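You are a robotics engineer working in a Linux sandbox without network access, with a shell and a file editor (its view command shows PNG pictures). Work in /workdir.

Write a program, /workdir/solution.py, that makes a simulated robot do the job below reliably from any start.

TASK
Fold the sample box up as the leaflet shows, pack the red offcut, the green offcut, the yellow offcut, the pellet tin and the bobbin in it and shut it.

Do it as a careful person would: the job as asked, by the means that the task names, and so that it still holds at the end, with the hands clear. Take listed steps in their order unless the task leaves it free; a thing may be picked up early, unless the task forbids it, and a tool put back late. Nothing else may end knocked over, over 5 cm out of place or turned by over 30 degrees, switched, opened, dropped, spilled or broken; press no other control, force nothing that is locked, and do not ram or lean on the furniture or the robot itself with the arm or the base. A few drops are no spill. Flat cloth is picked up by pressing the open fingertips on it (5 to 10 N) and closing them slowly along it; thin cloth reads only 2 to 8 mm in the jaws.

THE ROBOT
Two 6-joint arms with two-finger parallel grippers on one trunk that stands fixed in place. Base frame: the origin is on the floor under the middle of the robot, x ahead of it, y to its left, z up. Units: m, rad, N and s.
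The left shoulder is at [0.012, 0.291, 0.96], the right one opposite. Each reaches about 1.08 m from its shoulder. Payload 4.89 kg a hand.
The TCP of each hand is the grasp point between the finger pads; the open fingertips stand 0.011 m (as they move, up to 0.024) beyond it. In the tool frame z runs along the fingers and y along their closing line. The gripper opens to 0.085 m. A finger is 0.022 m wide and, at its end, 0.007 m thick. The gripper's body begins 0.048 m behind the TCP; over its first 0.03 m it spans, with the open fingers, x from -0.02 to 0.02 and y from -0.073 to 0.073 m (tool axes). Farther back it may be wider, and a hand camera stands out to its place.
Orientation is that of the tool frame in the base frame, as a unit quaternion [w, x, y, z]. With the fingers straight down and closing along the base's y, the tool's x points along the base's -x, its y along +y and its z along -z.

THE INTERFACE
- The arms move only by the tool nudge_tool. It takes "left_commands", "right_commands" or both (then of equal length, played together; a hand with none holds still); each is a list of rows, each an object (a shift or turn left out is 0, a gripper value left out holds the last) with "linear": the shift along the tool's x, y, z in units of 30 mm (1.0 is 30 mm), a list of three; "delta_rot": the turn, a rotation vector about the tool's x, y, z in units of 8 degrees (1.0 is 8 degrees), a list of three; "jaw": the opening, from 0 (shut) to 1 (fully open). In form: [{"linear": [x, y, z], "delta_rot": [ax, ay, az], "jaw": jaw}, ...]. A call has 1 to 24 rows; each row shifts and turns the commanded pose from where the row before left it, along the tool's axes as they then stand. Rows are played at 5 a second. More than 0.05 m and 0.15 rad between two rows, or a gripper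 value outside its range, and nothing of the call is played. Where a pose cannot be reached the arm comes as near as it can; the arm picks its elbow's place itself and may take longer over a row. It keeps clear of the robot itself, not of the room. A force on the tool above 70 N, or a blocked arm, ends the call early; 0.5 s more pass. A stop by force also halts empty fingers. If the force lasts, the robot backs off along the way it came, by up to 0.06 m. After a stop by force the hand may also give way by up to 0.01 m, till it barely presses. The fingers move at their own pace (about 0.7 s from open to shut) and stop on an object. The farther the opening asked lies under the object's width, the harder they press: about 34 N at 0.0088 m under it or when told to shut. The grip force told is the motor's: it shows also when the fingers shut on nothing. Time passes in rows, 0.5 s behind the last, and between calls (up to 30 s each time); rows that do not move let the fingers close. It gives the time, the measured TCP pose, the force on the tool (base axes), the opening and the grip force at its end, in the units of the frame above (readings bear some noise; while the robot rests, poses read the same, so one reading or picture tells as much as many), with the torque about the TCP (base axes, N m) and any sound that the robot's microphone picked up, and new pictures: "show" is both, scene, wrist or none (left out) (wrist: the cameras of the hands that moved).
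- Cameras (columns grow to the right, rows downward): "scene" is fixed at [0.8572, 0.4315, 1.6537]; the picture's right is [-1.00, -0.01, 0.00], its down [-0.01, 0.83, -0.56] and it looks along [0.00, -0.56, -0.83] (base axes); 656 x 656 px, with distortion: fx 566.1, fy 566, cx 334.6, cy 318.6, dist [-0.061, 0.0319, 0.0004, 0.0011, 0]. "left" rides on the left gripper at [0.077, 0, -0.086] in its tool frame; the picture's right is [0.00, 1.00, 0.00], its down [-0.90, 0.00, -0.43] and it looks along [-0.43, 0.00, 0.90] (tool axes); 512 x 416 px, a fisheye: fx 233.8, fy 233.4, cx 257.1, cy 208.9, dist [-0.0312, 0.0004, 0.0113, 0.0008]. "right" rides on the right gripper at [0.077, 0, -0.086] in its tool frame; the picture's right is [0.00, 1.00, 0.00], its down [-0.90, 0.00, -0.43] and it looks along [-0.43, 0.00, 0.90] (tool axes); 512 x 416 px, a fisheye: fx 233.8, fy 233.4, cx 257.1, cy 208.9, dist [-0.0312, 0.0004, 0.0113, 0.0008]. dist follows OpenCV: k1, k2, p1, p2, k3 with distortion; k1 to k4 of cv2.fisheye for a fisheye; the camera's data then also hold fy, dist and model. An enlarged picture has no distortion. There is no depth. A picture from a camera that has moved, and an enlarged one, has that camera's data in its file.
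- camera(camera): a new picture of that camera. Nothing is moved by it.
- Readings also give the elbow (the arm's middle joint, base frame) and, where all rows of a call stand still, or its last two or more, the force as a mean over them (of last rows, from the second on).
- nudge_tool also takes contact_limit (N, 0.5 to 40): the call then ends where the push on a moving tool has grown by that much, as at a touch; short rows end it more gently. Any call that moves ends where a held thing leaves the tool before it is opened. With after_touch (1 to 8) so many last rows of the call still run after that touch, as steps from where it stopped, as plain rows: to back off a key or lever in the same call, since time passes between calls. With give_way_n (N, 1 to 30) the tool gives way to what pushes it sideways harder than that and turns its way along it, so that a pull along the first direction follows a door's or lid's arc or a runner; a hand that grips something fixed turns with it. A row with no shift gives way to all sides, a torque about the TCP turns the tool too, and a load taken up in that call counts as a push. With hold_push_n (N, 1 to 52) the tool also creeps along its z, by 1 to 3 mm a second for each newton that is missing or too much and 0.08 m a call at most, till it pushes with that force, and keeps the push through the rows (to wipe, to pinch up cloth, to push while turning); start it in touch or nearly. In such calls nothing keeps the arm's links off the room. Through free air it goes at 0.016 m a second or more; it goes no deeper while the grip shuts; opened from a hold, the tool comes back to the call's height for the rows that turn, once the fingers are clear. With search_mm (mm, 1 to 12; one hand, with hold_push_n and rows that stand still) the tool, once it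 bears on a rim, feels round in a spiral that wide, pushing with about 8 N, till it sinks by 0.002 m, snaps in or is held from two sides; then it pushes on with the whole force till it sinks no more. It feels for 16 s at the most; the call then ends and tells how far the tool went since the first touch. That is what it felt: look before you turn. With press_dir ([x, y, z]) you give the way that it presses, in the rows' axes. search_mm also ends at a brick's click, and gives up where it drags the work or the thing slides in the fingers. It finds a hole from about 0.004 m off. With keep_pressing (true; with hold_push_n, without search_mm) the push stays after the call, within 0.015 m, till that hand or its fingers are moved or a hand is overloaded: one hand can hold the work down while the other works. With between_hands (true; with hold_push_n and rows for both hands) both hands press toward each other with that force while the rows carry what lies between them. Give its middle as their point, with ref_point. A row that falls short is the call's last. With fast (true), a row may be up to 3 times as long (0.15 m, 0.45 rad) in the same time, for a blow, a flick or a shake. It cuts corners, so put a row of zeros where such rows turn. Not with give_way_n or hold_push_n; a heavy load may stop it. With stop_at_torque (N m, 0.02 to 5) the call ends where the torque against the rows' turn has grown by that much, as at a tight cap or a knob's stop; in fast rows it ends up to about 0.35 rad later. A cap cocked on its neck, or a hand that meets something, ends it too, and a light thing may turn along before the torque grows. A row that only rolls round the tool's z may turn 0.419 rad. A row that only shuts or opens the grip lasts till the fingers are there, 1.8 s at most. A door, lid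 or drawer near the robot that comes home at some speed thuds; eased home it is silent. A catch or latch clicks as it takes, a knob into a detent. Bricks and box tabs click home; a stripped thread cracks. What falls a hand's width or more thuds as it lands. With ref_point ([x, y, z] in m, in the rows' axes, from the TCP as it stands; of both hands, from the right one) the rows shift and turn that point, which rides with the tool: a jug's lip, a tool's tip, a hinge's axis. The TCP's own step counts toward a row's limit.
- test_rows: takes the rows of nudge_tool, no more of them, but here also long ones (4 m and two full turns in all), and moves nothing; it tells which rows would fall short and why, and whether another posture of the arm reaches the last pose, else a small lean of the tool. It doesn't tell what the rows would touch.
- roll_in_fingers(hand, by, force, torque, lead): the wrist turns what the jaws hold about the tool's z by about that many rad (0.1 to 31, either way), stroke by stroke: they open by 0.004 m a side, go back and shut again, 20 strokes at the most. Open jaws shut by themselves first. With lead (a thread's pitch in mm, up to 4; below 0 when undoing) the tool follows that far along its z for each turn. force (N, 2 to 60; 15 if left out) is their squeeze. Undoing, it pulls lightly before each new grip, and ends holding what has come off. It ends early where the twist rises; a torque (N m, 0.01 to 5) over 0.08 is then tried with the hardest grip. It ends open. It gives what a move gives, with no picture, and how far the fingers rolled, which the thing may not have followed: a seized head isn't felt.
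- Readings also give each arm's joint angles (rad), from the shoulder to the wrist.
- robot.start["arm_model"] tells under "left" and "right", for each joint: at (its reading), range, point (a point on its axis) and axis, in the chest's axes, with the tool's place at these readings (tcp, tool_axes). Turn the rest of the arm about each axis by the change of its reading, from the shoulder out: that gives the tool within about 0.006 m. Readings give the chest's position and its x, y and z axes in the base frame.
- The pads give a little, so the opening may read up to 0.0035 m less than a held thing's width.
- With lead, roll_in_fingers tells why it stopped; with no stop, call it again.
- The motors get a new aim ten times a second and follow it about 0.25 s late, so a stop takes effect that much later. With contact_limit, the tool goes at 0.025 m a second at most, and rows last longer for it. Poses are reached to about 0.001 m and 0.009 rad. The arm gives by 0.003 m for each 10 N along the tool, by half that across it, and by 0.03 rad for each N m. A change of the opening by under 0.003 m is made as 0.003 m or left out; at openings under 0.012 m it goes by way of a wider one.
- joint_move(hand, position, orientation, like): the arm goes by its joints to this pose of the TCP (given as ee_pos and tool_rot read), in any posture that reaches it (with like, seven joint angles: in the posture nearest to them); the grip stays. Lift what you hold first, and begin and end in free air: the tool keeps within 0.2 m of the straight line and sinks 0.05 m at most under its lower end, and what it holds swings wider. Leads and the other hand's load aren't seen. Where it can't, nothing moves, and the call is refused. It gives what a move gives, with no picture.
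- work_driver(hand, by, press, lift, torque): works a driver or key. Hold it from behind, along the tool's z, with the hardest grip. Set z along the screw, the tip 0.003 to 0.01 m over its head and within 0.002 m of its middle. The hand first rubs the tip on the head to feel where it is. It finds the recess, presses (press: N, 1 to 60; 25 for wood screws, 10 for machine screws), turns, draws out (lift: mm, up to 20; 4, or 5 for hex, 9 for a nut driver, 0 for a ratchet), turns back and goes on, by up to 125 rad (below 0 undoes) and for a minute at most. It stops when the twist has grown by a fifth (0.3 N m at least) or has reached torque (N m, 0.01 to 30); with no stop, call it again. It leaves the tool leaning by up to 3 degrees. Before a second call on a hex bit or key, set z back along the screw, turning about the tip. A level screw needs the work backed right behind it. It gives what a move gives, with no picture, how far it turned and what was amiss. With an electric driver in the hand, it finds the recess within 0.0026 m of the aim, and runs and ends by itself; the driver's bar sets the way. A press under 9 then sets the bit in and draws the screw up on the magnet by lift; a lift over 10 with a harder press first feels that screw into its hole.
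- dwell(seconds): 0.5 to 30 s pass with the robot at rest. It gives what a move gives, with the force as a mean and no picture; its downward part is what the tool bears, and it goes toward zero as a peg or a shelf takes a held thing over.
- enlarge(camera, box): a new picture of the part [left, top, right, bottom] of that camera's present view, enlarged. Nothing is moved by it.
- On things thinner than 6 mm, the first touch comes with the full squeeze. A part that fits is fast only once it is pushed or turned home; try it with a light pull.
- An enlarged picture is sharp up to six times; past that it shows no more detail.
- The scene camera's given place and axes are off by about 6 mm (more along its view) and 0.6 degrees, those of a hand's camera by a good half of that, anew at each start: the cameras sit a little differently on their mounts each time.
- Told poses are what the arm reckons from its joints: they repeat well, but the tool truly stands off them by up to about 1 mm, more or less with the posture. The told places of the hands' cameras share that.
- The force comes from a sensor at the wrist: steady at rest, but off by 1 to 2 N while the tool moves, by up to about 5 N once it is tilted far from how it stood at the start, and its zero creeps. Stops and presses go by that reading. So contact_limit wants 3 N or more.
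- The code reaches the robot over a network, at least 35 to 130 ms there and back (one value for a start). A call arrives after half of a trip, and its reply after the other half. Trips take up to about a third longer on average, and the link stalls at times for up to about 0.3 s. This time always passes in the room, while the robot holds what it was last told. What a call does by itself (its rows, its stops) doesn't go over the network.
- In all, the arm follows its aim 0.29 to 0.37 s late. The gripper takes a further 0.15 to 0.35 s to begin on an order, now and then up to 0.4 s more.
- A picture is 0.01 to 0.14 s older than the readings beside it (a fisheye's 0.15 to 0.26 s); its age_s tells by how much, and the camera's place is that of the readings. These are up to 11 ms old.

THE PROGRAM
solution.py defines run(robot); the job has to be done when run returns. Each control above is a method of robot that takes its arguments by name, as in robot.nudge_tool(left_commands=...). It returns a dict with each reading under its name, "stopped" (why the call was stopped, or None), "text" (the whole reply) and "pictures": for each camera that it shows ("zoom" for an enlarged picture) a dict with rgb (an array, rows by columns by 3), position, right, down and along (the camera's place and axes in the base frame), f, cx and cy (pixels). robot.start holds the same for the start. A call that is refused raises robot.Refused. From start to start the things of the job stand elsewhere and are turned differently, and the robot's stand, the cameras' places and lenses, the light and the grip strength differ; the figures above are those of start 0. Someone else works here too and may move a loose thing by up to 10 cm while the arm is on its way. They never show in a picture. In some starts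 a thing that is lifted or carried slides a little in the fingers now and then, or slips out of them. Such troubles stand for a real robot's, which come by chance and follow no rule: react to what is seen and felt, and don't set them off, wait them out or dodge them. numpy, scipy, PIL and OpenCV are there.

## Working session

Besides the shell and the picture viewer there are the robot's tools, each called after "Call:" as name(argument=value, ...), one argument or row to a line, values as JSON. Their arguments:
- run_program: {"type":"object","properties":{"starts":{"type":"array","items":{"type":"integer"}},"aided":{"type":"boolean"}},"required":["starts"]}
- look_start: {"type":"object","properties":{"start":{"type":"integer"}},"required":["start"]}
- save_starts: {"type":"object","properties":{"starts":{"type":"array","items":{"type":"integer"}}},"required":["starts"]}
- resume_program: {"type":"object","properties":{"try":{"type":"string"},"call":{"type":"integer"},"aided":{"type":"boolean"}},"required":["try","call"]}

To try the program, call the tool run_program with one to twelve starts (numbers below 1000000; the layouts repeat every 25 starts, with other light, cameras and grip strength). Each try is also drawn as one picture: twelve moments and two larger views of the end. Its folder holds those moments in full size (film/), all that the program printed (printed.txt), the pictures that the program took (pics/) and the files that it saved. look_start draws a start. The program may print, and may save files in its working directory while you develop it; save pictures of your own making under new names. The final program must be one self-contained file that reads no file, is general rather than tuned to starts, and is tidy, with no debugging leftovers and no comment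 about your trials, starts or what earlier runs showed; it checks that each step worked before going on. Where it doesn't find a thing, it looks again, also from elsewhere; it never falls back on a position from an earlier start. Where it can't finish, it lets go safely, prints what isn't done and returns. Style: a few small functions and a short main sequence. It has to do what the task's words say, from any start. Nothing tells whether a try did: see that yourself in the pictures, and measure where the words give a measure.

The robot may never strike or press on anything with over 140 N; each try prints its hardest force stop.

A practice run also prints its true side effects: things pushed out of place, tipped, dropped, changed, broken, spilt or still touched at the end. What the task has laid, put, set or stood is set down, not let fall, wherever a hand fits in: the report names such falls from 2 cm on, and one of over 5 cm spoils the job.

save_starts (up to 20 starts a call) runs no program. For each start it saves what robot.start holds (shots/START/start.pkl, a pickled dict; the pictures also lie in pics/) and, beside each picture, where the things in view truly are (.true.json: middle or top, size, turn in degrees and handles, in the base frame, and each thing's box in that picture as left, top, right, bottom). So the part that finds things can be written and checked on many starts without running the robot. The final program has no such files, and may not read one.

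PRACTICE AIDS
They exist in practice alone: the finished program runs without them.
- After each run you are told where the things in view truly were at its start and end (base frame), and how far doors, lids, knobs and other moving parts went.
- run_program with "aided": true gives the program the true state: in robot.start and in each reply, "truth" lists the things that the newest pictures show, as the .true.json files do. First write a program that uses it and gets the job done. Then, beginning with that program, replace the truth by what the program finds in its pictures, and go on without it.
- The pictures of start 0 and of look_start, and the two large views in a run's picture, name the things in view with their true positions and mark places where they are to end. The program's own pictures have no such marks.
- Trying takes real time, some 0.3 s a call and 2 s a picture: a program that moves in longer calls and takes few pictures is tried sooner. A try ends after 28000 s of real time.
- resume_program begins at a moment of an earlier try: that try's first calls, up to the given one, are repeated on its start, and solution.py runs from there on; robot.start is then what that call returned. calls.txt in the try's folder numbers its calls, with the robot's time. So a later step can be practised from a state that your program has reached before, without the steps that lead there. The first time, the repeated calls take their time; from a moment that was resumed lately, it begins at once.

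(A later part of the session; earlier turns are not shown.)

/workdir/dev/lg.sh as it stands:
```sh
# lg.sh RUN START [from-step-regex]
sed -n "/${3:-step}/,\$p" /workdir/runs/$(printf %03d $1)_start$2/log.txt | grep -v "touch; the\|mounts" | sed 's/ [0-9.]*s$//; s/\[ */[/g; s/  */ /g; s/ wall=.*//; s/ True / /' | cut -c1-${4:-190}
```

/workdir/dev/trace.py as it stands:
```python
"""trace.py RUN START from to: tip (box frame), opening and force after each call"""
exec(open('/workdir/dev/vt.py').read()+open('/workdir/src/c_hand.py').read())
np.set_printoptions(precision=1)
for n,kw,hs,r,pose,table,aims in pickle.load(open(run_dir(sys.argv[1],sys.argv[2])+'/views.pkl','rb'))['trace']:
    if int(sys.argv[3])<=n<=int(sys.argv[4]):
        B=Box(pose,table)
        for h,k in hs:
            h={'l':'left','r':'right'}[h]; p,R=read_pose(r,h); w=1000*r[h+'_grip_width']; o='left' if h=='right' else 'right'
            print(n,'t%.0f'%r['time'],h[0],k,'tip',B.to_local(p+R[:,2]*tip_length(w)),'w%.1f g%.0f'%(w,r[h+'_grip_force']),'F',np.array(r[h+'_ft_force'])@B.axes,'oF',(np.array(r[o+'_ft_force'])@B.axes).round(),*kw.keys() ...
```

Call:
run_program(
  starts=[6,7,8,9,10,11],
  aided=true,
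)

```text
start 6: the program ran to its end; ended at 757 s after 340 calls; force stops 0; side effects: none; picture: runs/078_start6/film.png
truly, at the start (base frame, m): sample box middle [0.72, -0.067, 0.741], turned 6.0 degrees; red offcut middle [0.86, -0.315, 0.752], turned 91.0 degrees; sample box inside top [0.72, -0.065, 0.743], turned 6.0 degrees; green offcut middle [0.988, -0.199, 0.752], turned -66.0 degrees; yellow offcut middle [0.872, -0.437, 0.752], turned -87.0 degrees; pellet tin middle [1.072, -0.335, 0.755], turned 130.0 degrees; bobbin middle [0.903, 0.484, 0.755], turned 98.0 degrees; sample box left lid wing middle [0.591, 0.13, 0.741], turned to 0.0 degrees (shut 90.0, open 0.0); sample box left back ear middle [0.593, 0.025, 0.741], turned to 0.0 degrees (shut 90.0, open 0.0); sample box lid middle [0.697, 0.139, 0.741], turned to 0.0 degrees (shut 90.0, open 0.0); sample box back wall middle [0.708, 0.039, 0.741], turned to -0.0 degrees (shut 90.0, open 0.0); sample box inner wall middle [0.738, -0.227, 0.741], turned to -0.0 degrees (shut 90.0, open 0.0); sample box left side middle [0.605, -0.08, 0.741], turned to 0.0 degrees (shut 90.0, open 0.0); sample box lid flap middle [0.686, 0.235, 0.741], turned to 0.0 degrees (shut 90.0, open 0.0); sample box left front ear middle [0.617, -0.187, 0.741], turned to -0.0 degrees (shut 90.0, open 0.0); sample box wall top middle [0.735, -0.2, 0.741], turned to -0.0 degrees (shut 90.0, open 0.0)
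truly, at the end (base frame, m): sample box middle [0.703, -0.055, 0.741], turned 1.0 degrees; sample box inside top [0.703, -0.054, 0.743], turned 1.0 degrees; sample box lid middle [0.703, -0.049, 0.788], turned to 93.6 degrees (shut 90.0, open 0.0); sample box wall top middle [0.705, -0.134, 0.79], turned to 94.7 degrees (shut 90.0, open 0.0); sample box right side middle [0.795, -0.053, 0.766], turned to 89.8 degrees (shut 90.0, open 0.0); sample box back wall middle [0.701, 0.027, 0.766], turned to 88.4 degrees (shut 90.0, open 0.0); sample box lid flap middle [0.705, -0.126, 0.765], turned to 86.2 degrees (shut 90.0, open 0.0); sample box inner wall middle [0.705, -0.13, 0.766], turned to 84.5 degrees (shut 90.0, open 0.0); sample box front wall middle [0.705, -0.137, 0.766], turned to 89.4 degrees (shut 90.0, open 0.0); sample box left lid wing middle [0.619, -0.053, 0.769], turned to 98.9 degrees (shut 90.0, open 0.0); sample box left side middle [0.612, -0.057, 0.766], turned to 89.8 degrees (shut 90.0, open 0.0)
truly, parts that move: sample box left lid wing turns from 90 (shut) to 0 (open) degrees: 0 at the start, 0 to 172 on the way, 98.9 at the end; sample box left back ear turns from 90 (shut) to 0 (open) degrees: 0 at the start, -7.5 to 172.1 on the way, 96.5 at the end; sample box lid turns from 90 (shut) to 0 (open) degrees: 0 at the start, -0.6 to 93.6 on the way, 93.6 at the end; sample box back wall turns from 90 (shut) to 0 (open) degrees: -0 at the start, -0 to 90.7 on the way, 88.4 at the end; sample box inner wall turns from 90 (shut) to 0 (open) degrees: -0 at the start, -0 to 109.3 on the way, 84.5 at the end; sample box left side turns from 90 (shut) to 0 (open) degrees: 0 at the start, 0 to 138.2 on the way, 89.8 at the end; sample box lid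 flap turns from 90 (shut) to 0 (open) degrees: 0 at the start, 0 to 106.8 on the way, 86.2 at the end; sample box left front ear turns from 90 (shut) to 0 (open) degrees: -0 at the start, -7.5 to 156.7 on the way, 89.6 at the end
rolling in the front wall: the inner wall has not rolled in
The box is folded, packed and shut.
end step 23 t=757 wall=1130

start 7: the program ran to its end; ended at 699 s after 322 calls; force stops 0; side effects: none; picture: runs/078_start7/film.png
truly, at the start (base frame, m): sample box middle [0.793, -0.091, 0.741], turned -18.0 degrees; red offcut middle [0.943, -0.48, 0.752], turned -101.0 degrees; sample box inside top [0.794, -0.09, 0.743], turned -18.0 degrees; green offcut middle [0.77, -0.38, 0.752], turned -103.0 degrees; yellow offcut middle [0.861, -0.381, 0.752], turned 74.0 degrees; pellet tin middle [1.107, -0.281, 0.755], turned 172.0 degrees; bobbin middle [0.967, 0.319, 0.755], turned 113.0 degrees; sample box inner wall middle [0.743, -0.245, 0.741], turned to 0.0 degrees (shut 90.0, open 0.0); sample box left front ear middle [0.649, -0.157, 0.741], turned to -0.0 degrees (shut 90.0, open 0.0); sample box wall top middle [0.751, -0.219, 0.741], turned to -0.0 degrees (shut 90.0, open 0.0); sample box front wall middle [0.76, -0.192, 0.741], turned to -0.0 degrees (shut 90.0, open 0.0); sample box left back ear middle [0.716, 0.045, 0.741], turned to 0.0 degrees (shut 90.0, open 0.0); sample box left side middle [0.683, -0.055, 0.741], turned to 0.0 degrees (shut 90.0, open 0.0); sample box left lid wing middle [0.758, 0.142, 0.741], turned to 0.0 degrees (shut 90.0, open 0.0); sample box right front ear middle [0.87, -0.229, 0.741], turned to -0.0 degrees (shut 90.0, open 0.0); sample box back wall middle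 [0.826, 0.01, 0.741], turned to -0.0 degrees (shut 90.0, open 0.0)
truly, at the end (base frame, m): sample box middle [0.753, -0.049, 0.741], turned -3.0 degrees; sample box inside top [0.753, -0.047, 0.743], turned -3.0 degrees; sample box lid middle [0.753, -0.042, 0.788], turned to 93.5 degrees (shut 90.0, open 0.0); sample box wall top middle [0.749, -0.127, 0.79], turned to 93.7 degrees (shut 90.0, open 0.0); sample box right side middle [0.845, -0.053, 0.766], turned to 89.6 degrees (shut 90.0, open 0.0); sample box back wall middle [0.757, 0.034, 0.766], turned to 88.5 degrees (shut 90.0, open 0.0); sample box lid flap middle [0.75, -0.119, 0.765], turned to 86.3 degrees (shut 90.0, open 0.0); sample box inner wall middle [0.749, -0.123, 0.766], turned to 85.5 degrees (shut 90.0, open 0.0); sample box front wall middle [0.749, -0.13, 0.766], turned to 89.4 degrees (shut 90.0, open 0.0); sample box left lid wing middle [0.669, -0.041, 0.769], turned to 98.8 degrees (shut 90.0, open 0.0); sample box left side middle [0.661, -0.044, 0.766], turned to 89.6 degrees (shut 90.0, open 0.0); leaflet middle [1.169, 0.018, 0.873], turned -99.0 degrees
truly, parts that move: sample box inner wall turns from 90 (shut) to 0 (open) degrees: 0 at the start, 0 to 109.6 on the way, 85.5 at the end; sample box left front ear turns from 90 (shut) to 0 (open) degrees: -0 at the start, -5.9 to 158.3 on the way, 89.6 at the end; sample box wall top turns from 90 (shut) to 0 (open) degrees: -0 at the start, -0 to 96.8 on the way, 93.7 at the end; sample box front wall turns from 90 (shut) to 0 (open) degrees: -0 at the start, -0.1 to 90.5 on the way, 89.4 at the end; sample box left back ear turns from 90 (shut) to 0 (open) degrees: 0 at the start, -5.9 to 172.1 on the way, 93.6 at the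 end; sample box left side turns from 90 (shut) to 0 (open) degrees: 0 at the start, 0 to 137.4 on the way, 89.6 at the end; sample box left lid wing turns from 90 (shut) to 0 (open) degrees: 0 at the start, 0 to 172 on the way, 98.8 at the end; sample box right front ear turns from 90 (shut) to 0 (open) degrees: -0 at the start, -3.8 to 158.1 on the way, 89.6 at the end
The box is folded, packed and shut.
end step 23 t=699 wall=1023

start 8: the program ran to its end; ended at 681 s after 318 calls; force stops 0; side effects: none; picture: runs/078_start8/film.png
truly, at the start (base frame, m): sample box middle [0.806, -0.09, 0.741], turned 2.0 degrees; red offcut middle [0.706, -0.387, 0.752], turned 175.0 degrees; sample box inside top [0.806, -0.089, 0.743], turned 2.0 degrees; green offcut middle [0.792, -0.348, 0.752], turned 89.0 degrees; yellow offcut middle [0.979, -0.363, 0.752], turned -172.0 degrees; pellet tin middle [0.887, -0.54, 0.755], turned 42.0 degrees; bobbin middle [0.96, 0.233, 0.755], turned 175.0 degrees; sample box left lid wing middle [0.693, 0.116, 0.741], turned to 0.0 degrees (shut 90.0, open 0.0); sample box left back ear middle [0.686, 0.011, 0.741], turned to 0.0 degrees (shut 90.0, open 0.0); sample box lid middle [0.799, 0.117, 0.741], turned to 0.0 degrees (shut 90.0, open 0.0); sample box back wall middle [0.802, 0.016, 0.741], turned to -0.0 degrees (shut 90.0, open 0.0); sample box lid flap middle [0.796, 0.213, 0.741], turned to 0.0 degrees (shut 90.0, open 0.0); sample box left side middle [0.69, -0.094, 0.741], turned to 0.0 degrees (shut 90.0, open 0.0); sample box right lid wing middle [0.905, 0.124, 0.741], turned to 0.0 degrees (shut 90.0, open 0.0); sample box right back ear middle [0.918, 0.019, 0.741], turned to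 0.0 degrees (shut 90.0, open 0.0); sample box left front ear middle [0.694, -0.202, 0.741], turned to -0.0 degrees (shut 90.0, open 0.0)
truly, at the end (base frame, m): sample box middle [0.709, -0.042, 0.741], turned 1.0 degrees; sample box inside top [0.709, -0.04, 0.743], turned 1.0 degrees; sample box lid middle [0.709, -0.036, 0.788], turned to 92.7 degrees (shut 90.0, open 0.0); sample box right lid wing middle [0.793, -0.038, 0.77], turned to 98.6 degrees (shut 90.0, open 0.0); sample box wall top middle [0.71, -0.12, 0.79], turned to 91.6 degrees (shut 90.0, open 0.0); sample box right side middle [0.801, -0.041, 0.766], turned to 89.5 degrees (shut 90.0, open 0.0); sample box back wall middle [0.708, 0.04, 0.766], turned to 88.9 degrees (shut 90.0, open 0.0); sample box lid flap middle [0.71, -0.113, 0.766], turned to 87.2 degrees (shut 90.0, open 0.0); sample box inner wall middle [0.71, -0.116, 0.766], turned to 87.6 degrees (shut 90.0, open 0.0); sample box front wall middle [0.71, -0.124, 0.766], turned to 89.4 degrees (shut 90.0, open 0.0); sample box left lid wing middle [0.625, -0.039, 0.77], turned to 98.6 degrees (shut 90.0, open 0.0); sample box left side middle [0.618, -0.043, 0.766], turned to 89.5 degrees (shut 90.0, open 0.0); leaflet middle [1.131, -0.036, 0.873], turned -93.0 degrees
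truly, parts that move: sample box left lid wing turns from 90 (shut) to 0 (open) degrees: 0 at the start, 0 to 172 on the way, 98.6 at the end; sample box left back ear turns from 90 (shut) to 0 (open) degrees: 0 at the start, -5.2 to 172 on the way, 94.5 at the end; sample box lid turns from 90 (shut) to 0 (open) degrees: 0 at the start, -0.6 to 92.7 on the way, 92.7 at the end; sample box back wall turns from 90 (shut) to 0 (open) degrees: -0 at the start, -0 to 90.7 on the way, 88.9 at the end; sample box lid flap turns from 90 (shut) to 0 (open) degrees: 0 at the start, 0 to 106.7 on the way, 87.2 at the end; sample box left side turns from 90 (shut) to 0 (open) degrees: 0 at the start, 0 to 137.1 on the way, 89.5 at the end; sample box right lid wing turns from 90 (shut) to 0 (open) degrees: 0 at the start, 0 to 172 on the way, 98.6 at the end; sample box right back ear turns from 90 (shut) to 0 (open) degrees: 0 at the start, -3.9 to 172.1 on the way, 94.4 at the end
The box is folded, packed and shut.
end step 23 t=681 wall=1049

start 9: the program ran to its end; ended at 725 s after 344 calls; force stops 0; side effects: none; picture: runs/078_start9/film.png
truly, at the start (base frame, m): sample box middle [0.796, 0.021, 0.741], turned -17.0 degrees; red offcut middle [0.921, -0.354, 0.752], turned -99.0 degrees; sample box inside top [0.797, 0.023, 0.743], turned -17.0 degrees; green offcut middle [0.804, -0.366, 0.752], turned -125.0 degrees; yellow offcut middle [0.659, -0.224, 0.752], turned 71.0 degrees; pellet tin middle [0.881, -0.25, 0.755], turned 40.0 degrees; bobbin middle [0.792, 0.391, 0.755], turned -14.0 degrees; sample box left back ear middle [0.716, 0.156, 0.741], turned to 0.0 degrees (shut 90.0, open 0.0); sample box left side middle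 [0.685, 0.055, 0.741], turned to 0.0 degrees (shut 90.0, open 0.0); sample box left lid wing middle [0.756, 0.254, 0.741], turned to 0.0 degrees (shut 90.0, open 0.0); sample box back wall middle [0.827, 0.123, 0.741], turned to -0.0 degrees (shut 90.0, open 0.0); sample box left front ear middle [0.654, -0.047, 0.741], turned to -0.0 degrees (shut 90.0, open 0.0); sample box lid middle [0.857, 0.22, 0.741], turned to 0.0 degrees (shut 90.0, open 0.0); sample box front wall middle [0.765, -0.08, 0.741], turned to -0.0 degrees (shut 90.0, open 0.0); sample box wall top middle [0.757, -0.107, 0.741], turned to -0.0 degrees (shut 90.0, open 0.0); sample box lid flap middle [0.885, 0.312, 0.741], turned to 0.0 degrees (shut 90.0, open 0.0)
truly, at the end (base frame, m): sample box middle [0.699, 0.034, 0.741], turned 0.0 degrees; sample box inside top [0.699, 0.036, 0.743], turned 0.0 degrees; sample box lid middle [0.699, 0.04, 0.788], turned to 93.0 degrees (shut 90.0, open 0.0); sample box wall top middle [0.699, -0.044, 0.79], turned to 93.7 degrees (shut 90.0, open 0.0); sample box right side middle [0.791, 0.034, 0.766], turned to 89.6 degrees (shut 90.0, open 0.0); sample box back wall middle [0.7, 0.116, 0.766], turned to 89.0 degrees (shut 90.0, open 0.0); sample box lid flap middle [0.699, -0.037, 0.765], turned to 87.0 degrees (shut 90.0, open 0.0); sample box inner wall middle [0.699, -0.04, 0.766], turned to 85.5 degrees (shut 90.0, open 0.0); sample box front wall middle [0.699, -0.048, 0.766], turned to 89.4 degrees (shut 90.0, open 0.0); sample box left lid wing middle [0.615, 0.038, 0.769], turned to 98.8 degrees (shut 90.0, open 0.0); sample box left side middle [0.607, 0.035, 0.766], turned to 89.6 degrees (shut 90.0, open 0.0); leaflet middle [1.156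, 0.032, 0.873], turned -94.0 degrees
truly, parts that move: sample box left back ear turns from 90 (shut) to 0 (open) degrees: 0 at the start, -5.8 to 172.1 on the way, 94.6 at the end; sample box left side turns from 90 (shut) to 0 (open) degrees: 0 at the start, 0 to 137.4 on the way, 89.6 at the end; sample box left lid wing turns from 90 (shut) to 0 (open) degrees: 0 at the start, 0 to 172 on the way, 98.8 at the end; sample box back wall turns from 90 (shut) to 0 (open) degrees: -0 at the start, -0.5 to 90.7 on the way, 89 at the end; sample box left front ear turns from 90 (shut) to 0 (open) degrees: -0 at the start, -5.8 to 155.7 on the way, 89.6 at the end; sample box lid turns from 90 (shut) to 0 (open) degrees: 0 at the start, -0.6 to 93 on the way, 93 at the end; sample box front wall turns from 90 (shut) to 0 (open) degrees: -0 at the start, -0.1 to 90.5 on the way, 89.4 at the end; sample box wall top turns from 90 (shut) to 0 (open) degrees: -0 at the start, -0 to 97.4 on the way, 93.7 at the end
packing the bobbin: left hand stopped in row 6 (left hand): the held thing left the tool; the commanded pose is now the measured one
The box is folded, packed and shut.
end step 23 t=725 wall=1047

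start 10: the program ran to its end; ended at 699 s after 313 calls; force stops 0; side effects: none; picture: runs/078_start10/film.png
truly, at the start (base frame, m): sample box middle [0.797, -0.114, 0.741], turned -14.0 degrees; red offcut middle [0.726, -0.403, 0.752], turned 46.0 degrees; sample box inside top [0.798, -0.113, 0.743], turned -14.0 degrees; green offcut middle [0.874, -0.32, 0.752], turned -132.0 degrees; yellow offcut middle [0.977, -0.311, 0.752], turned 41.0 degrees; pellet tin middle [0.83, -0.444, 0.755], turned 136.0 degrees; bobbin middle [0.825, 0.391, 0.755], turned -117.0 degrees; sample box inner wall middle [0.758, -0.271, 0.741], turned to 0.0 degrees (shut 90.0, open 0.0); sample box left front ear middle [0.659, -0.191, 0.741], turned to -0.0 degrees (shut 90.0, open 0.0); sample box wall top middle [0.765, -0.244, 0.741], turned to -0.0 degrees (shut 90.0, open 0.0); sample box left back ear middle [0.71, 0.016, 0.741], turned to 0.0 degrees (shut 90.0, open 0.0); sample box front wall middle [0.772, -0.217, 0.741], turned to -0.0 degrees (shut 90.0, open 0.0); sample box left lid wing middle [0.745, 0.115, 0.741], turned to 0.0 degrees (shut 90.0, open 0.0); sample box left side middle [0.685, -0.086, 0.741], turned to 0.0 degrees (shut 90.0, open 0.0); sample box right front ear middle [0.884, -0.246, 0.741], turned to -0.0 degrees (shut 90.0, open 0.0); sample box back wall middle [0.823, -0.011, 0.741], turned to -0.0 degrees (shut 90.0, open 0.0)
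truly, at the end (base frame, m): sample box middle [0.712, -0.044, 0.741], turned -1.0 degrees; sample box inside top [0.712, -0.042, 0.743], turned -1.0 degrees; sample box lid middle [0.712, -0.037, 0.788], turned to 93.5 degrees (shut 90.0, open 0.0); sample box right lid wing middle [0.796, -0.041, 0.769], turned to 99.0 degrees (shut 90.0, open 0.0); sample box wall top middle [0.71, -0.122, 0.79], turned to 93.2 degrees (shut 90.0, open 0.0); sample box right side middle [0.803, -0.045, 0.766], turned to 89.6 degrees (shut 90.0, open 0.0); sample box back wall middle [0.713, 0.038, 0.766], turned to 88.5 degrees (shut 90.0, open 0.0); sample box lid flap middle [0.711, -0.114, 0.765], turned to 86.4 degrees (shut 90.0, open 0.0); sample box inner wall middle [0.711, -0.118, 0.766], turned to 85.9 degrees (shut 90.0, open 0.0); sample box front wall middle [0.71, -0.126, 0.766], turned to 89.4 degrees (shut 90.0, open 0.0); sample box left lid wing middle [0.628, -0.039, 0.769], turned to 99.1 degrees (shut 90.0, open 0.0); sample box left side middle [0.62, -0.042, 0.766], turned to 89.6 degrees (shut 90.0, open 0.0); leaflet middle [1.118, 0.0, 0.873], turned -91.0 degrees
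truly, parts that move: sample box inner wall turns from 90 (shut) to 0 (open) degrees: 0 at the start, 0 to 108.5 on the way, 85.9 at the end; sample box left front ear turns from 90 (shut) to 0 (open) degrees: -0 at the start, -4.6 to 157.7 on the way, 89.6 at the end; sample box wall top turns from 90 (shut) to 0 (open) degrees: -0 at the start, -0 to 97.5 on the way, 93.2 at the end; sample box left back ear turns from 90 (shut) to 0 (open) degrees: 0 at the start, -4.6 to 172 on the way, 93.3 at the end; sample box front wall turns from 90 (shut) to 0 (open) degrees: -0 at the start, -0.1 to 90.5 on the way, 89.4 at the end; sample box left lid wing turns from 90 (shut) to 0 (open) degrees: 0 at the start, 0 to 172 on the way, 99.1 at the end; sample box left side turns from 90 (shut) to 0 (open) degrees: 0 at the start, 0 to 136.8 on the way, 89.6 at the end; sample box right front ear turns from 90 (shut) to 0 (open) degrees: -0 at the start, -4.8 to 157.4 on the way, 89.6 at the end
The box is folded, packed and shut.
end step 23 t=698 wall=1047

start 11: the program ran to its end; ended at 717 s after 342 calls; force stops 0; side effects: none; picture: runs/078_start11/film.png
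truly, at the start (base frame, m): sample box middle [0.766, -0.072, 0.741], turned -10.0 degrees; red offcut middle [0.895, -0.326, 0.752], turned 33.0 degrees; sample box inside top [0.766, -0.07, 0.743], turned -10.0 degrees; green offcut middle [0.727, -0.332, 0.752], turned 91.0 degrees; yellow offcut middle [1.073, -0.359, 0.752], turned 34.0 degrees; pellet tin middle [0.669, -0.271, 0.755], turned -109.0 degrees; bobbin middle [0.763, 0.338, 0.755], turned -58.0 degrees; sample box inner wall middle [0.738, -0.231, 0.741], turned to 0.0 degrees (shut 90.0, open 0.0); sample box wall top middle [0.743, -0.204, 0.741], turned to -0.0 degrees (shut 90.0, open 0.0); sample box left front ear middle [0.633, -0.157, 0.741], turned to -0.0 degrees (shut 90.0, open 0.0); sample box left back ear middle [0.671, 0.053, 0.741], turned to 0.0 degrees (shut 90.0, open 0.0); sample box front wall middle [0.747, -0.177, 0.741], turned to -0.0 degrees (shut 90.0, open 0.0); sample box left lid wing middle [0.699, 0.154, 0.741], turned to 0.0 degrees (shut 90.0, open 0.0); sample box left side middle [0.652, -0.051, 0.741], turned to -0.0 degrees (shut 90.0, open 0.0); sample box right front ear middle [0.861, -0.198, 0.741], turned to -0.0 degrees (shut 90.0, open 0.0); sample box back wall middle [0.785, 0.033, 0.741], turned to -0.0 degrees (shut 90.0, open 0.0)
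truly, at the end (base frame, m): sample box inside top [0.752, -0.045, 0.743], turned -2.0 degrees; sample box lid middle [0.752, -0.04, 0.787], turned to 94.2 degrees (shut 90.0, open 0.0); sample box wall top middle [0.749, -0.125, 0.79], turned to 94.6 degrees (shut 90.0, open 0.0); sample box right side middle [0.843, -0.05, 0.766], turned to 89.7 degrees (shut 90.0, open 0.0); sample box back wall middle [0.755, 0.036, 0.766], turned to 88.3 degrees (shut 90.0, open 0.0); sample box inner wall middle [0.749, -0.121, 0.766], turned to 84.5 degrees (shut 90.0, open 0.0); sample box front wall middle [0.748, -0.128, 0.766], turned to 89.4 degrees (shut 90.0, open 0.0); sample box left lid wing middle [0.668, -0.039, 0.768], turned to 98.7 degrees (shut 90.0, open 0.0); sample box left side middle [0.66, -0.043, 0.766], turned to 89.7 degrees (shut 90.0, open 0.0); leaflet middle [1.107, 0.112, 0.873], turned -78.0 degrees
truly, parts that move: sample box inner wall turns from 90 (shut) to 0 (open) degrees: 0 at the start, 0 to 109.2 on the way, 84.5 at the end; sample box wall top turns from 90 (shut) to 0 (open) degrees: -0 at the start, -0 to 96.3 on the way, 94.6 at the end; sample box left front ear turns from 90 (shut) to 0 (open) degrees: -0 at the start, -5.4 to 157.2 on the way, 89.6 at the end; sample box left back ear turns from 90 (shut) to 0 (open) degrees: 0 at the start, -5.4 to 172.1 on the way, 93.7 at the end; sample box front wall turns from 90 (shut) to 0 (open) degrees: -0 at the start, -0.1 to 90.5 on the way, 89.4 at the end; sample box left lid wing turns from 90 (shut) to 0 (open) degrees: 0 at the start, 0 to 172 on the way, 98.7 at the end; sample box left side turns from 90 (shut) to 0 (open) degrees: -0 at the start, -0 to 137.2 on the way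, 89.7 at the end; sample box right front ear turns from 90 (shut) to 0 (open) degrees: -0 at the start, -3.2 to 156 on the way, 89.6 at the end
raising the back wall: the left hand met something on its way down
The box is folded, packed and shut.
end step 23 t=717 wall=1078
```

```bash
cd /workdir; cat > dev/step.sh <<'E'
# step.sh RUN START STEP [width]
sh /workdir/dev/lg.sh $1 $2 "== step $3 " ${4:-190} | sed "/== step $(($3+1)) /,\$d"
E
sh dev/step.sh 78 6 9; sh dev/step.sh 78 6 10; echo; sh dev/step.sh 78 11 12; echo;  sh dev/step.sh 78 9 21 150
```

```text
== step 9 raising the front wall call 108 t=238
 [108] look l [697.7 -41. 1.2] err [-0.5 -0.6 -0.1] mis 0.000 (168, 0.96) ns=82/80 nfe=86/87 nbe=96/98 fs=79/78 ffe=90/87 fbe=96/98
 [115] look r [699.8 -40.4 1.1] err [1.2 0.8 -0.1] mis 0.000 (121, 0.97) fw=0/0 ns=80/80 nfe=85/87 nbe=96/98 fs=79/78 ffe=90/87 fbe=97/98
 [125] look r [701.3 -39. 0.8] err [0.9 0.9 -0.3] mis 0.000 (119, 0.99) fw=44/44 wt=21/20 iw=4/4 ns=79/79 nfe=85 nbe=96/98 fs=79/78 ffe=89 fbe=97/98
== step 10 rolling in the front wall call 125 t=286
 [129] look l [699.8 -40.6 0.7] err [-0.6 -0.8 -0.4] mis 0.000 (167, 0.96) fw=40 wt=28 iw=0/4 ns=80/79 nfe=85/87 nbe=96/98 fs=80/78 ffe=90/87 fbe=97/98
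 [134] look r [700.8 -38.7 1. ] err [1.1 1. -0. ] mis 0.000 (154, 0.98) fw=43/44 wt=25/20 iw=0/4 ns=93/92 nfe=85 nbe=96/98 fs=92/92 ffe=89 fbe=97/98
rolling in the front wall: the inner wall has not rolled in
 [149] look l [699.7 -47.6 0.9] err [0. -0.8 -0.3] mis 0.000 (169, 0.92) fw=39 wt=23 iw=112/34 ns=82/80 nfe=85/87 nbe=96/97 fs=81/78 ffe=90/87 fbe=97/98
 [154] look r [702.4 -39.8 1. ] err [2.8 7. -0.1] mis 0.008 (102, 0.89) fw=44/51 wt=23/56 iw=114/34 ns=91/92 nfe=85 nbe=96/98 fs=92/92 ffe=90 fbe=97/98

== step 12 raising the back wall call 160 t=348
 [160] look r [748.7 -42.5 -2.3] err [-0. 0.1 -0.2] mis 0.000 (160, 0.97) bw=0 nbe=96/96 fbe=98
 [165] look l [748.9 -42.6 -1.9] err [0.2 0.1 0.2] mis 0.000 (156, 0.92) bw=0 nbe=96/96 fbe=98/96
raising the back wall: the left hand met something on its way down
 [175] look r [749.1 -43.5 -2.3] err [-0.1 0.5 -0.3] mis 0.000 (152, 0.98) bw=0 flap=21/19 nbe=96 fbe=98
 [180] look l [749.1 -44.2 -2.2] err [-0.1 -0.1 -0.2] mis 0.000 (164, 0.96) bw=0 flap=16 nbe=96/96 fbe=98/96
 [191] look l [750.8 -44.5 -2.4] err [-0.4 -0.9 -0.3] mis 0.000 (120, 0.86) bw=39/39 flap=20/21 nbe=96/96 fbe=98/96

== step 21 packing the bobbin call 303 t=640
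 grasp left head -1 lean 0 roll 0 open 66 depth 4.0
 bobbin 0.93 [752.2 436.4 739. ] 0 err [-0.8 -0.6] 
 grasp left head -1 lean 0 roll 0 open 66 depth 4.0
 [311] stop: stopped in row 6 (left hand): the held thing left the tool; the commanded pose is now the 
 [311] >> heard: thud
packing the bobbin: left hand stopped in row 6 (left hand): the held thing left the tool; the commanded pose is now the measured one
 grasp left head -1 lean 0 roll 0 open 66 depth 4.0
 bobbin 0.96 [752.2 442.9 739. ] 0 err [-0.8 -0.1] 
 grasp left head -1 lean 0 roll 0 open 66 depth 4.0
 [319] look l [699. 38. -1.1] err [0.3 -0.9 -0.6] mis 0.000 (156, 0.8) bw=33 flap=48
 [325] look l [699.1 38.2 -1.3] err [0.4 -0.7 -0.8] mis 0.000 (135, 0.83) bw=33 flap=48
 red offcut 1.00 [674.6 83.9 742. ] 0 err [0.6 0.9] -1
 green offcut 1.00 [674.7 47.5 742. ] -1 err [0.7 1.5] -1
 yellow offcut 0.99 [673.7 2.8 742. ] -1 err [-0.3 -0.2] -0
 pellet tin 0.95 [751.2 6.2 742. ] 0 err [1.2 -0.8] 
 bobbin 0.95 [752.7 69.7 742. ] 0 err [0.7 -0.3] 
```

```bash
cd /workdir; python3 dev/trace.py 78 6 129 165; echo; python3 dev/trace.py 78 7 128 150 | grep -v "l 4\|l 5";  echo; python3 dev/trace.py 78 11 165 184; for s in 6 7 8 9 10; do python3 dev/trace.py 78 $s 150 205 | grep "w40.* contact"; done
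```

```text
130 t297 l 4 tip [-0.6 74.4 65.9] w85.2 g0 F [0.1 0.2 0.2] oF [-0. -0.  0.] 
131 t305 l 10 tip [ 0.2 73.7 43.1] w69.2 g0 F [ 0.2 -0.2  2.6] oF [-0. -0. -0.] 
132 t306 l 3 tip [ 0.5 73.5 39.5] w69.9 g0 F [ 0.4 -0.2  3.7] oF [-0.  0.  0.] hold_push_n 
133 t311 r 6 tip [ -10.4 -129.   159.9] w84.8 g0 F [-0.6 -0.7 -0.1] oF [-0.  1. 10.] 
135 t315 r 14 tip [   0.3 -194.7   99.9] w60.1 g0 F [-0.3 -1.1  1.5] oF [-1.  1. 10.] 
136 t316 r 2 tip [  -0.  -186.1   54.7] w60.1 g0 F [-0.6 -1.2  2. ] oF [-0. -0.  9.] 
137 t321 r 23 tip [ -0.  -71.8  50.6] w50.1 g1 F [-1.7 -4.1  6.5] oF [-1.  1.  8.] 
138 t324 r 5 tip [  0.1 -63.9  38.6] w49.1 g4 F [-2.5 -0.7 11. ] oF [-1.  0. 10.] 
139 t326 l 4 tip [  0.6  74.  117.5] w71.2 g0 F [-0.8 -0.2 -0.3] oF [-2. -1.  9.] 
140 t329 r 10 tip [  0.7 -67.2  16.1] w41.6 g17 F [-1.4  0.3 21.9] oF [-1. -0. -1.] 
141 t331 r 7 tip [  0.9 -74.6  14.9] w42.8 g16 F [ 1.2  4.8 13.2] oF [-0. -0. -0.] 
142 t333 r 7 tip [  0.7 -74.6  14.6] w42.8 g17 F [-0.2  4.6 14.8] oF [-0.  0.  0.] 
143 t335 r 7 tip [  0.8 -75.1  14.3] w42.8 g16 F [-0.5  4.2 14.1] oF [-0. -0. -0.] 
144 t338 r 2 tip [  0.4 -74.5  25.8] w85.2 g0 F [ 0.1 -0.3  0.4] oF [-1. -0.  0.] 
145 t339 l 1 tip [  0.6  74.  129.9] w71.2 g0 F [-0.2 -0.6 -0.2] oF [-0. -0. -0.] 
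146 t340 r 5 tip [  0.  -77.1 123. ] w85.2 g0 F [-0.4 -0.2  0.3] oF [ 0. -1. -0.] 
147 t344 r 13 tip [ -60.2 -309.6  200.3] w85.2 g0 F [-0.3 -0.3 -0.6] oF [-0. -0. -1.] 
148 t345 l 2 tip [ -9.6  69.7 160.5] w85.2 g0 F [0.2 0.4 0.3] oF [-1. -0.  0.] 
150 t349 l 4 tip [ 0.  74.2 65.9] w85.2 g0 F [ 0.3 -0.2  0.9] oF [-1. -1. -0.] 
151 t356 l 10 tip [ 0.1 74.2 42.7] w69.2 g0 F [-0.5 -0.8  3.4] oF [-1. -0. -0.] 
152 t358 l 3 tip [ 0.3 74.2 39.3] w69.9 g0 F [-0.2 -0.7  4.1] oF [-0. -0.  0.] hold_push_n 
153 t360 r 6 tip [ -10.  -129.9  159.4] w85.2 g0 F [-0.3 -1.   0.2] oF [-0.  0.  8.] 
155 t364 r 13 tip [   0.7 -194.8  100.5] w60.5 g0 F [-0.5 -0.1  1.4] oF [-0.  0.  8.] 
156 t365 r 2 tip [  -0.6 -185.8   54.3] w60.5 g0 F [-0.6 -1.5  1.9] oF [-0.  0.  9.] 
157 t370 r 23 tip [ -0.5 -71.9  48. ] w48.8 g1 F [-0.8 -3.8  2.8] oF [-0. -1.  9.] 
158 t372 r 5 tip [ -0.2 -65.   33.6] w43.9 g1 F [ 0.2 -1.2  3.4] oF [-0. -1.  9.] 
159 t374 l 4 tip [ -0.2  74.6 116.5] w70.5 g0 F [ 0.2 -0.4 -0.2] oF [-1. -1.  3.] 
160 t377 r 10 tip [  0.  -68.2   4.9] w32.8 g2 F [-0.8 -1.1  3.1] oF [-0. -0. -0.] 
161 t380 r 7 tip [ -0.3 -78.4   4.8] w9.2 g22 F [-0.6 -0.1 -0.6] oF [ 0. -0. -0.] 
162 t382 r 2 tip [ -0.3 -78.5   5. ] w22.4 g0 F [-0.4 -0.4 -0.1] oF [-0. -0. -0.] 
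163 t383 r 5 tip [ -0.7 -78.5  63.9] w22.4 g0 F [-0.4 -0.2 -0.2] oF [-0. -0. -0.] 
164 t386 l 8 tip [-60.9 309.8 199.4] w85.2 g0 F [-0.8 -0.5  0. ] oF [-1. -0. -0.] 
165 t387 r 4 tip [ -0.9 -76.   63.5] w0.0 g20 F [-0.6 -0.4  0.5] oF [-1. -1. -0.] 

128 t289 l 14 tip [ -9.9  69.  159.9] w85.1 g0 F [ 0.2  0.1 -0.5] oF [ 0.  1. -0.] 
131 t300 l 10 tip [ 0.2 74.  43.5] w70.0 g0 F [ 0.2 -0.7  3.2] oF [0. 0. 0.] 
132 t301 l 3 tip [ 0.7 73.9 39.7] w70.9 g0 F [-0.3 -1.   3.5] oF [0. 1. 0.] hold_push_n 
133 t304 r 6 tip [ -10.1 -130.7  160. ] w85.1 g0 F [-0.3  0.2  0.1] oF [-0. -1.  8.] 
135 t308 r 14 tip [  -0.4 -194.4  100. ] w60.4 g0 F [-0.2  1.1  0.8] oF [-0. -1.  8.] 
136 t309 r 2 tip [   0.5 -185.8   54.9] w60.4 g0 F [-0.2  0.6  0.9] oF [-0. -1.  8.] 
137 t314 r 23 tip [  0.9 -71.9  51.1] w50.2 g2 F [-0.5 -1.5  5.8] oF [ 0. -1.  8.] 
138 t316 r 5 tip [  0.6 -63.3  38.9] w47.2 g4 F [-1.2  1.8 10.6] oF [ 1. -1.  8.] 
140 t319 l 2 tip [  0.7  74.  129.4] w71.3 g0 F [ 0.   0.  -0.2] oF [-1. -0.  6.] 
141 t322 r 10 tip [  1.1 -66.6  10.6] w32.0 g2 F [0.3 0.1 1. ] oF [0. 0. 0.] STOP
142 t323 r 2 tip [  0.6 -68.6   6. ] w32.0 g2 F [0.6 1.2 3.1] oF [ 0.  0. -0.] 
143 t326 r 7 tip [  0.3 -78.2   5.2] w9.2 g34 F [0.2 0.7 0.2] oF [ 0. -0.  0.] 
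144 t327 r 2 tip [  0.3 -78.3   5.9] w22.1 g0 F [0.1 0.6 0.1] oF [ 0. -0. -0.] 
145 t329 r 5 tip [  0.2 -78.3  64.3] w22.1 g0 F [ 0.1  0.2 -0.4] oF [ 0.  0. -0.] 
146 t331 l 8 tip [-59.8 310.2 200.1] w85.1 g0 F [ 0.  -0.9  0.5] oF [0. 0. 0.] 
147 t333 r 4 tip [  0.2 -76.1  63.8] w0.0 g33 F [-0.2  0.2  0.8] oF [-0. -1.  0.] 
148 t336 r 12 tip [  0.3 -75.5  51.7] w0.0 g33 F [-0.9  0.3  3.7] oF [-0. -1.  0.] contact_limit STOP
149 t336 r 1 tip [  0.4 -76.7  79.2] w0.0 g33 F [0.2 0.4 0.2] oF [ 0.  0. -0.] 
150 t340 r 13 tip [-10.1 -71.  159.3] w84.8 g0 F [-0.3  0.2  0. ] oF [0. 1. 0.] 

166 t362 l 14 tip [ -0.4 291.   41.7] w84.8 g0 F [-0.1 -1.6  0.2] oF [-6.  2. 38.] 
167 t364 l 7 tip [  1.  291.4  10.8] w84.8 g0 F [-0.3 -0.9  0.3] oF [-6.  2. 39.] contact_limit 
168 t368 l 17 tip [  1.1 266.   33.3] w85.6 g2 F [1.8 6.3 2.2] oF [-5. -2. 40.] 
169 t370 l 6 tip [  0.5 288.8   6.9] w84.8 g0 F [-0.6 -1.2 -0.1] oF [-5. -2. 40.] 
170 t373 l 10 tip [-56.6 344.3  54.9] w40.0 g0 F [-1.4 -0.8 -0.8] oF [-5. -1. 40.] 
171 t376 l 10 tip [-46.8 311.3  25.7] w40.0 g0 F [-3.1 -1.2  1.1] oF [-4. -1. 39.] contact_limit STOP
172 t378 l 5 tip [-47.  313.  129.4] w40.0 g0 F [-2.  -1.2 -0.4] oF [-5. -1. 39.] 
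173 t380 r 6 tip [  1.2   8.9 110.4] w0.0 g22 F [ 0.3  1.5 -1.2] oF [-2. -0. -0.] 
174 t383 r 13 tip [-10.1 -69.2 160.3] w85.3 g0 F [ 0.1  0.1 -0.7] oF [-2. -1. -0.] 
176 t387 r 14 tip [-0.8 13.3 55. ] w0.0 g24 F [ 0.5  1.1 -0.9] oF [-2. -1.  0.] 
177 t389 r 9 tip [ 0.2 13.7 13. ] w0.0 g23 F [ 0.6  1.1 -1. ] oF [-2. -1.  0.] contact_limit 
178 t390 r 3 tip [ 1.2 12.5  4.5] w0.0 g23 F [-3.4  0.3 17.9] oF [-3. -1.  0.] hold_push_n 
179 t394 l 15 tip [-10.9 220.4 160.4] w85.3 g0 F [ 0.2 -1.2 -0.4] oF [-9. -0. 40.] 
181 t398 l 16 tip [-56.6 345.   53. ] w40.4 g0 F [-2.1 -1.9  0.2] oF [-8.  1. 40.] 
182 t401 l 10 tip [-46.9 310.2  25. ] w40.8 g0 F [-3.2 -0.6  2.5] oF [-8.  2. 40.] contact_limit 
183 t403 l 5 tip [-44.3 305.1  20.2] w14.0 g0 F [-2.2  1.   6.9] oF [-7.  2. 39.] 
184 t405 l 2 tip [-44.4 302.1  21.4] w3.2 g25 F [-2.4 -6.5  7.9] oF [-6.  2. 39.] 
180 t422 l 10 tip [-47.5 310.   23.8] w40.4 g0 F [1.8 0.1 1.1] oF [-5. -4. 38.] contact_limit 
162 t368 l 10 tip [-46.6 309.4  23.4] w40.3 g0 F [ 1.1 -1.6 -0.4] oF [-5. -2. 38.] contact_limit 
168 t372 l 10 tip [-46.2 310.6  23.4] w40.0 g0 F [-0.3 -0.5  0.7] oF [-4. -3. 39.] contact_limit 
186 t406 l 10 tip [-46.4 310.   22.9] w40.5 g0 F [ 2.2  0.9 -1.4] oF [-5. -3. 38.] contact_limit 
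162 t381 l 10 tip [-46.7 309.5  23.9] w40.5 g0 F [0.4 0.  0.2] oF [-6. -3. 40.] contact_limit 
```

```bash
cd /workdir; sh dev/step.sh 78 11 2 150; sh dev/step.sh 78 11 21 150 | head -5; grep "table" runs/078_start*/log.txt | sed 's/.*start//; s/mounts.*table/table/'; cat dev/showmask.py; ls runs/078_start11/film
```

```text
== step 2 making room call 22 t=37
 grasp left head 5 lean 0 roll 0 open 66 depth 4.0
 bobbin 0.92 [761.8 337.1 739.5] 0 err [-1.2 -0.9] 
 grasp left head 5 lean 0 roll 0 open 66 depth 4.0
 [35] look r [766.1 -72.9 -10.3] err [0. -1.1 -0.2] mis 0.001 (212, 1.0) 
 [43] look r [741.6 -41.3 -2.2] err [-0.2 0.2 -0.2] mis 0.001 (173, 0.99) 
== step 21 packing the bobbin call 308 t=646
 grasp left head -3 lean 0 roll 0 open 66 depth 4.0
 bobbin 0.91 [729. 375.1 739.5] 0 err [-2. 0.1] 
 grasp left head -3 lean 0 roll 0 open 66 depth 4.0
 [317] look l [751. -43.6 -2.9] err [-0.5 0.1 -0.6] mis 0.000 (158, 0.84) bw=33 flap=63
10/log.txt: table 739.8 edge 588.0
11/log.txt: table 739.5 edge 636.0
6/log.txt: table 740.0 edge 588.0
7/log.txt: table 739.8 edge 636.0
8/log.txt: table 741.1 edge 592.0
9/log.txt: table 739.0 edge 588.0
exec(open('/workdir/dev/vt.py').read())
COL={'table':(200,120,60),'card':(60,170,220),'grey':(128,128,128),'red':(0,0,255),'green':(0,200,0),'yellow':(0,255,255),'blue':(255,0,0)}
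ims=[]
for a in sys.argv[1:]:
    r,s,c=a.split(':'); d=run_dir(r,s); pics,views=run_pics(d)
    v=[v for v in views if v[0]==int(c)][0]; f=[p for p in pics if p[0]==int(c)][0][3]
    view=View(loadpic(f),v[2],v[3],v[5]); box=Box(v[4],v[5],v[6])
    m=np.zeros((416,512,3),np.uint8)
    for n,col in COL.items(): m[view.mask[n]>0]=col
    sil=view.silhouette(box); m[(sil-cv2.erode(sil,np.ones((3,3))))>0]=255
    ims.append(np.hstack([draw(view,box,1.4),cv2.resize(m,None,fx=1.4,fy=1.4,interpolation=cv2.INTER_NEAREST)]))
cv2.imwrite('/workdir/pics/sheet.png',np.vstack(ims))
00_0s.png
01_27s.png
02_70s.png
03_95s.png
04_125s.png
05_161s.png
06_225s.png
07_287s.png
08_362s.png
09_449s.png
10_628s.png
11_717s.png
```

```bash
cd /workdir; for r in 68:0 68:1 68:2 68:3 68:4 68:5 78:6 78:7 78:8 78:9 78:10 78:11; do R=${r%:*}; S=${r#*:}; a=$(grep "== step 10" runs/0${R}_start$S/log.txt | sed 's/.*call \([0-9]*\).*/\1/'); echo "$r $(sh dev/step.sh $R $S 10 | grep 'look r' | head -1| sed 's/.*err//; s/mis.*) //' | cut -c1-70)"; python3 dev/trace.py $R $S $((a+9)) $((a+18)) | grep " r " | grep -v " r 1[34] \| r 2 tip.*w[26]\| r 6 tip.*w8\| r [45] tip.* 6[34]" | cut -c10-80; done
```

```text
68:0  [2.1 3.1 -0.3] fw=43/46 wt=25/20 ns=91/92 nfe=87 nbe=97/98 fs=92/92 f
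r 2 tip [   0.5 -186.5   54.8] w59.9 g0 F [-1.2  1.4  0. ] oF [1. 1. 8.
r 23 tip [  0.4 -72.6  49.6] w49.6 g2 F [-0.7 -0.4  5.3] oF [1. 1. 8.] 
r 5 tip [  0.6 -64.   38.2] w47.9 g5 F [-3.   3.  10.7] oF [1. 1. 8.] 
r 10 tip [  0.2 -69.5   4.4] w33.6 g3 F [-1.3  0.2  4.3] oF [ 1.  1. -0
r 7 tip [ -0.2 -78.1   5. ] w9.2 g28 F [-0.4  1.  -1. ] oF [0. 0. 0.] 
68:1  [0.7 3.8 -0.5] fw=43/45 wt=22/18 ns=92/92 nfe=88 nbe=96/97 fs=92/92 f
r 23 tip [  0.6 -71.9  50.2] w51.2 g2 F [-0.3 -2.   6.1] oF [ 0. -0.  8
r 5 tip [  0.6 -63.4  39.3] w49.2 g4 F [-0.9  1.3 10.6] oF [ 1. -1.  8.
r 10 tip [  0.6 -68.2   5.6] w32.8 g3 F [-0.5 -1.1  3.6] oF [-0. -0. -0
r 7 tip [  0.7 -77.7   6.4] w20.4 g16 F [-0.3 -0.5  0.5] oF [ 0. -0. -0
r 7 tip [  0.6 -77.9   5.4] w9.2 g17 F [-0.5  0.  -0.2] oF [ 0.  0. -0.
68:2  [0.5 0.9 0.1] fw=42/44 wt=22/16 ns=90/92 nfe=87 nbe=97/98 fs=92/92 ff
r 2 tip [   0.7 -186.6   55. ] w59.9 g0 F [-0.7  0.9  0.5] oF [-0.  0. 
r 23 tip [  0.8 -71.8  51. ] w50.5 g2 F [-1.6 -1.4  5.2] oF [ 0. -0.  8
r 5 tip [  0.9 -63.3  39.4] w48.9 g4 F [-1.   2.5 10. ] oF [ 0. -0.  8.
r 10 tip [  0.7 -68.    5.5] w31.6 g3 F [ 0.1 -0.4  0.8] oF [-0. -0. -0
r 1 tip [  0.8 -68.1   5.5] w31.6 g3 F [-0.7 -0.3  2.5] oF [-0. -0. -0.
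r 7 tip [  0.6 -78.4   6. ] w9.2 g24 F [-0.2  0.3  0. ] oF [-0. -0.  0.
68:3  [0.9 1.3 -0.2] fw=45/45 wt=22/19 iw=0/3 ns=91/90 nfe=86 nbe=96/97 fs=
r 23 tip [  0.4 -71.8  50.7] w50.4 g2 F [ 1.2 -1.9  5.8] oF [1. 0. 8.] 
r 5 tip [  0.3 -63.5  38.9] w47.6 g3 F [-0.6  1.5 10.2] oF [2. 0. 8.] 
r 10 tip [  0.4 -68.    4.6] w32.5 g2 F [-0.4  0.5  0.7] oF [0. 0. 0.] 
r 1 tip [ -0.5 -68.3   4.6] w32.8 g2 F [0.1 0.1 0.3] oF [0. 0. 0.] 
r 7 tip [  0.1 -78.2   5.3] w9.2 g27 F [-0.3  0.4 -0.2] oF [ 0.  0. -0.
68:4  [0.4 1.4 -0.2] fw=43/44 wt=23/18 iw=0/4 ns=92/92 nfe=87/89 nbe=97/97 
r 23 tip [  0.5 -71.8  50.9] w49.7 g1 F [ 1.5 -3.1  6.7] oF [-0. -0.  8
r 5 tip [  0.6 -63.5  39. ] w47.6 g5 F [-1.5  1.  11.7] oF [ 0. -0.  9.
r 10 tip [  1.4 -66.8  10.6] w32.9 g2 F [ 0.1 -0.   0.8] oF [-0. -1.  0
r 2 tip [  0.3 -68.8   5.6] w32.9 g2 F [-0.5  0.2  3.2] oF [-0. -1.  0.
r 7 tip [  0.2 -78.    5.1] w9.2 g18 F [ 0.   0.6 -0.4] oF [-0. -1.  0.
68:5  [-0.6 3.1 -0. ] fw=43/46 wt=25/18 iw=0/5 ns=90/92 nfe=86 nbe=96/97 fs
r 23 tip [  0.1 -71.9  50.5] w50.8 g2 F [ 0.8 -1.9  4.8] oF [-1. -1.  8
r 5 tip [  0.2 -63.9  38.9] w48.3 g4 F [-1.5  1.4 10.3] oF [-0. -1.  8.
r 10 tip [ -0.2 -67.6  10.4] w32.9 g1 F [ 0.1 -0.1  0.8] oF [-0. -1. -0
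r 2 tip [  0.2 -69.1   5.3] w33.1 g2 F [ 0.5 -0.5  3.8] oF [-0. -1. -0.
r 7 tip [  0.2 -77.7   4.9] w9.2 g24 F [ 0.2  0.1 -0.3] oF [-0. -1. -0.
78:6  [1.1 1. -0. ] fw=43/44 wt=25/20 iw=0/4 ns=93/92 nfe=85 nbe=96/98 fs=9
r 23 tip [ -0.  -71.8  50.6] w50.1 g1 F [-1.7 -4.1  6.5] oF [-1.  1.  8
r 5 tip [  0.1 -63.9  38.6] w49.1 g4 F [-2.5 -0.7 11. ] oF [-1.  0. 10.
r 10 tip [  0.7 -67.2  16.1] w41.6 g17 F [-1.4  0.3 21.9] oF [-1. -0. -
r 7 tip [  0.9 -74.6  14.9] w42.8 g16 F [ 1.2  4.8 13.2] oF [-0. -0. -0
r 7 tip [  0.7 -74.6  14.6] w42.8 g17 F [-0.2  4.6 14.8] oF [-0.  0.  0
r 7 tip [  0.8 -75.1  14.3] w42.8 g16 F [-0.5  4.2 14.1] oF [-0. -0. -0
78:7  [0.2 0.9 -0.1] fw=43/44 wt=21/20 iw=4/3 ns=92/92 nfe=89 nbe=96/97 fs=
r 23 tip [  0.9 -71.9  51.1] w50.2 g2 F [-0.5 -1.5  5.8] oF [ 0. -1.  8
r 5 tip [  0.6 -63.3  38.9] w47.2 g4 F [-1.2  1.8 10.6] oF [ 1. -1.  8.
r 10 tip [  1.1 -66.6  10.6] w32.0 g2 F [0.3 0.1 1. ] oF [0. 0. 0.] STO
r 2 tip [  0.6 -68.6   6. ] w32.0 g2 F [0.6 1.2 3.1] oF [ 0.  0. -0.] 
r 7 tip [  0.3 -78.2   5.2] w9.2 g34 F [0.2 0.7 0.2] oF [ 0. -0.  0.] 
78:8  [0.4 -1.4 -0.2] fw=46/46 wt=20/17 iw=3/6 ns=94/92 nfe=87 nbe=96/98 fs
r 23 tip [ -0.2 -72.3  50.7] w50.5 g1 F [-1.7 -3.3  6.3] oF [ 1. -1.  8
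r 5 tip [ -0.2 -64.8  38.4] w47.7 g5 F [-3.3 -2.2 12.9] oF [ 1. -1.  8.
r 10 tip [ -0.7 -68.9   5.5] w32.9 g3 F [-0.  -1.2  4.3] oF [-0.  0. -0
r 7 tip [ -0.5 -78.4   5.5] w9.3 g16 F [ 0.1 -0.2  0.6] oF [0. 0. 0.] 
78:9  [0.2 0.1 -0.4] fw=43/44 wt=20/15 iw=0/5 ns=93/92 nfe=87/88 nbe=96/97 
r 23 tip [  0.7 -71.4  52.4] w49.6 g1 F [-1.9 -2.   7. ] oF [1. 0. 8.] 
r 5 tip [  0.7 -63.2  39.8] w47.9 g4 F [-1.   1.2 11.2] oF [0. 1. 8.] 
r 10 tip [  0.4 -67.9   6.5] w32.0 g3 F [ 1.  -0.3  3.3] oF [-0.  0.  0
r 7 tip [  0.3 -78.    6.4] w9.2 g24 F [0.8 1.5 0.1] oF [-0.  0. -0.] 
78:10  [1.5 1.6 -0.2] fw=44/46 wt=25/19 iw=0/5 ns=93/92 nfe=87 nbe=96/97 fs=
r 23 tip [  0.3 -72.5  50.6] w50.3 g2 F [-2.1 -3.1  5.1] oF [ 0. -1.  9
r 5 tip [  0.4 -64.2  38.7] w48.5 g4 F [-1.9  0.4  9.1] oF [-0. -0.  9.
r 10 tip [  0.4 -67.3  10.1] w32.8 g2 F [-0.7 -0.7  1.2] oF [ 1. -0.  0
r 2 tip [  0.5 -68.7   5.4] w32.8 g3 F [-0.2 -1.2  4.3] oF [ 1. -1. -0.
r 7 tip [ -0.1 -78.5   5.4] w9.2 g22 F [-0.5 -0.1 -0.2] oF [ 0. -0. -0.
78:11  [0.2 1.3 -0.1] fw=42/44 wt=26/19 iw=0/5 ns=92/92 nfe=87 nbe=96/97 fs=
r 23 tip [  1.  -71.7  50.7] w50.0 g1 F [ 1.5 -1.7  3.2] oF [-1. -2.  8
r 5 tip [  1.4 -63.1  37.9] w48.4 g4 F [0.1 2.  9. ] oF [-1. -1.  9.] 
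r 10 tip [  1.3 -64.5  19.1] w35.6 g2 F [0.6 0.8 1.8] oF [ 0. -0. -0.] 
r 5 tip [  0.4 -69.5   3.7] w34.4 g6 F [-0.2  0.3 -0.6] oF [ 0. -1. -0.
r 7 tip [  0.8 -79.3   4.6] w9.2 g25 F [0.1 0.  0.5] oF [-0. -1. -0.] 
```

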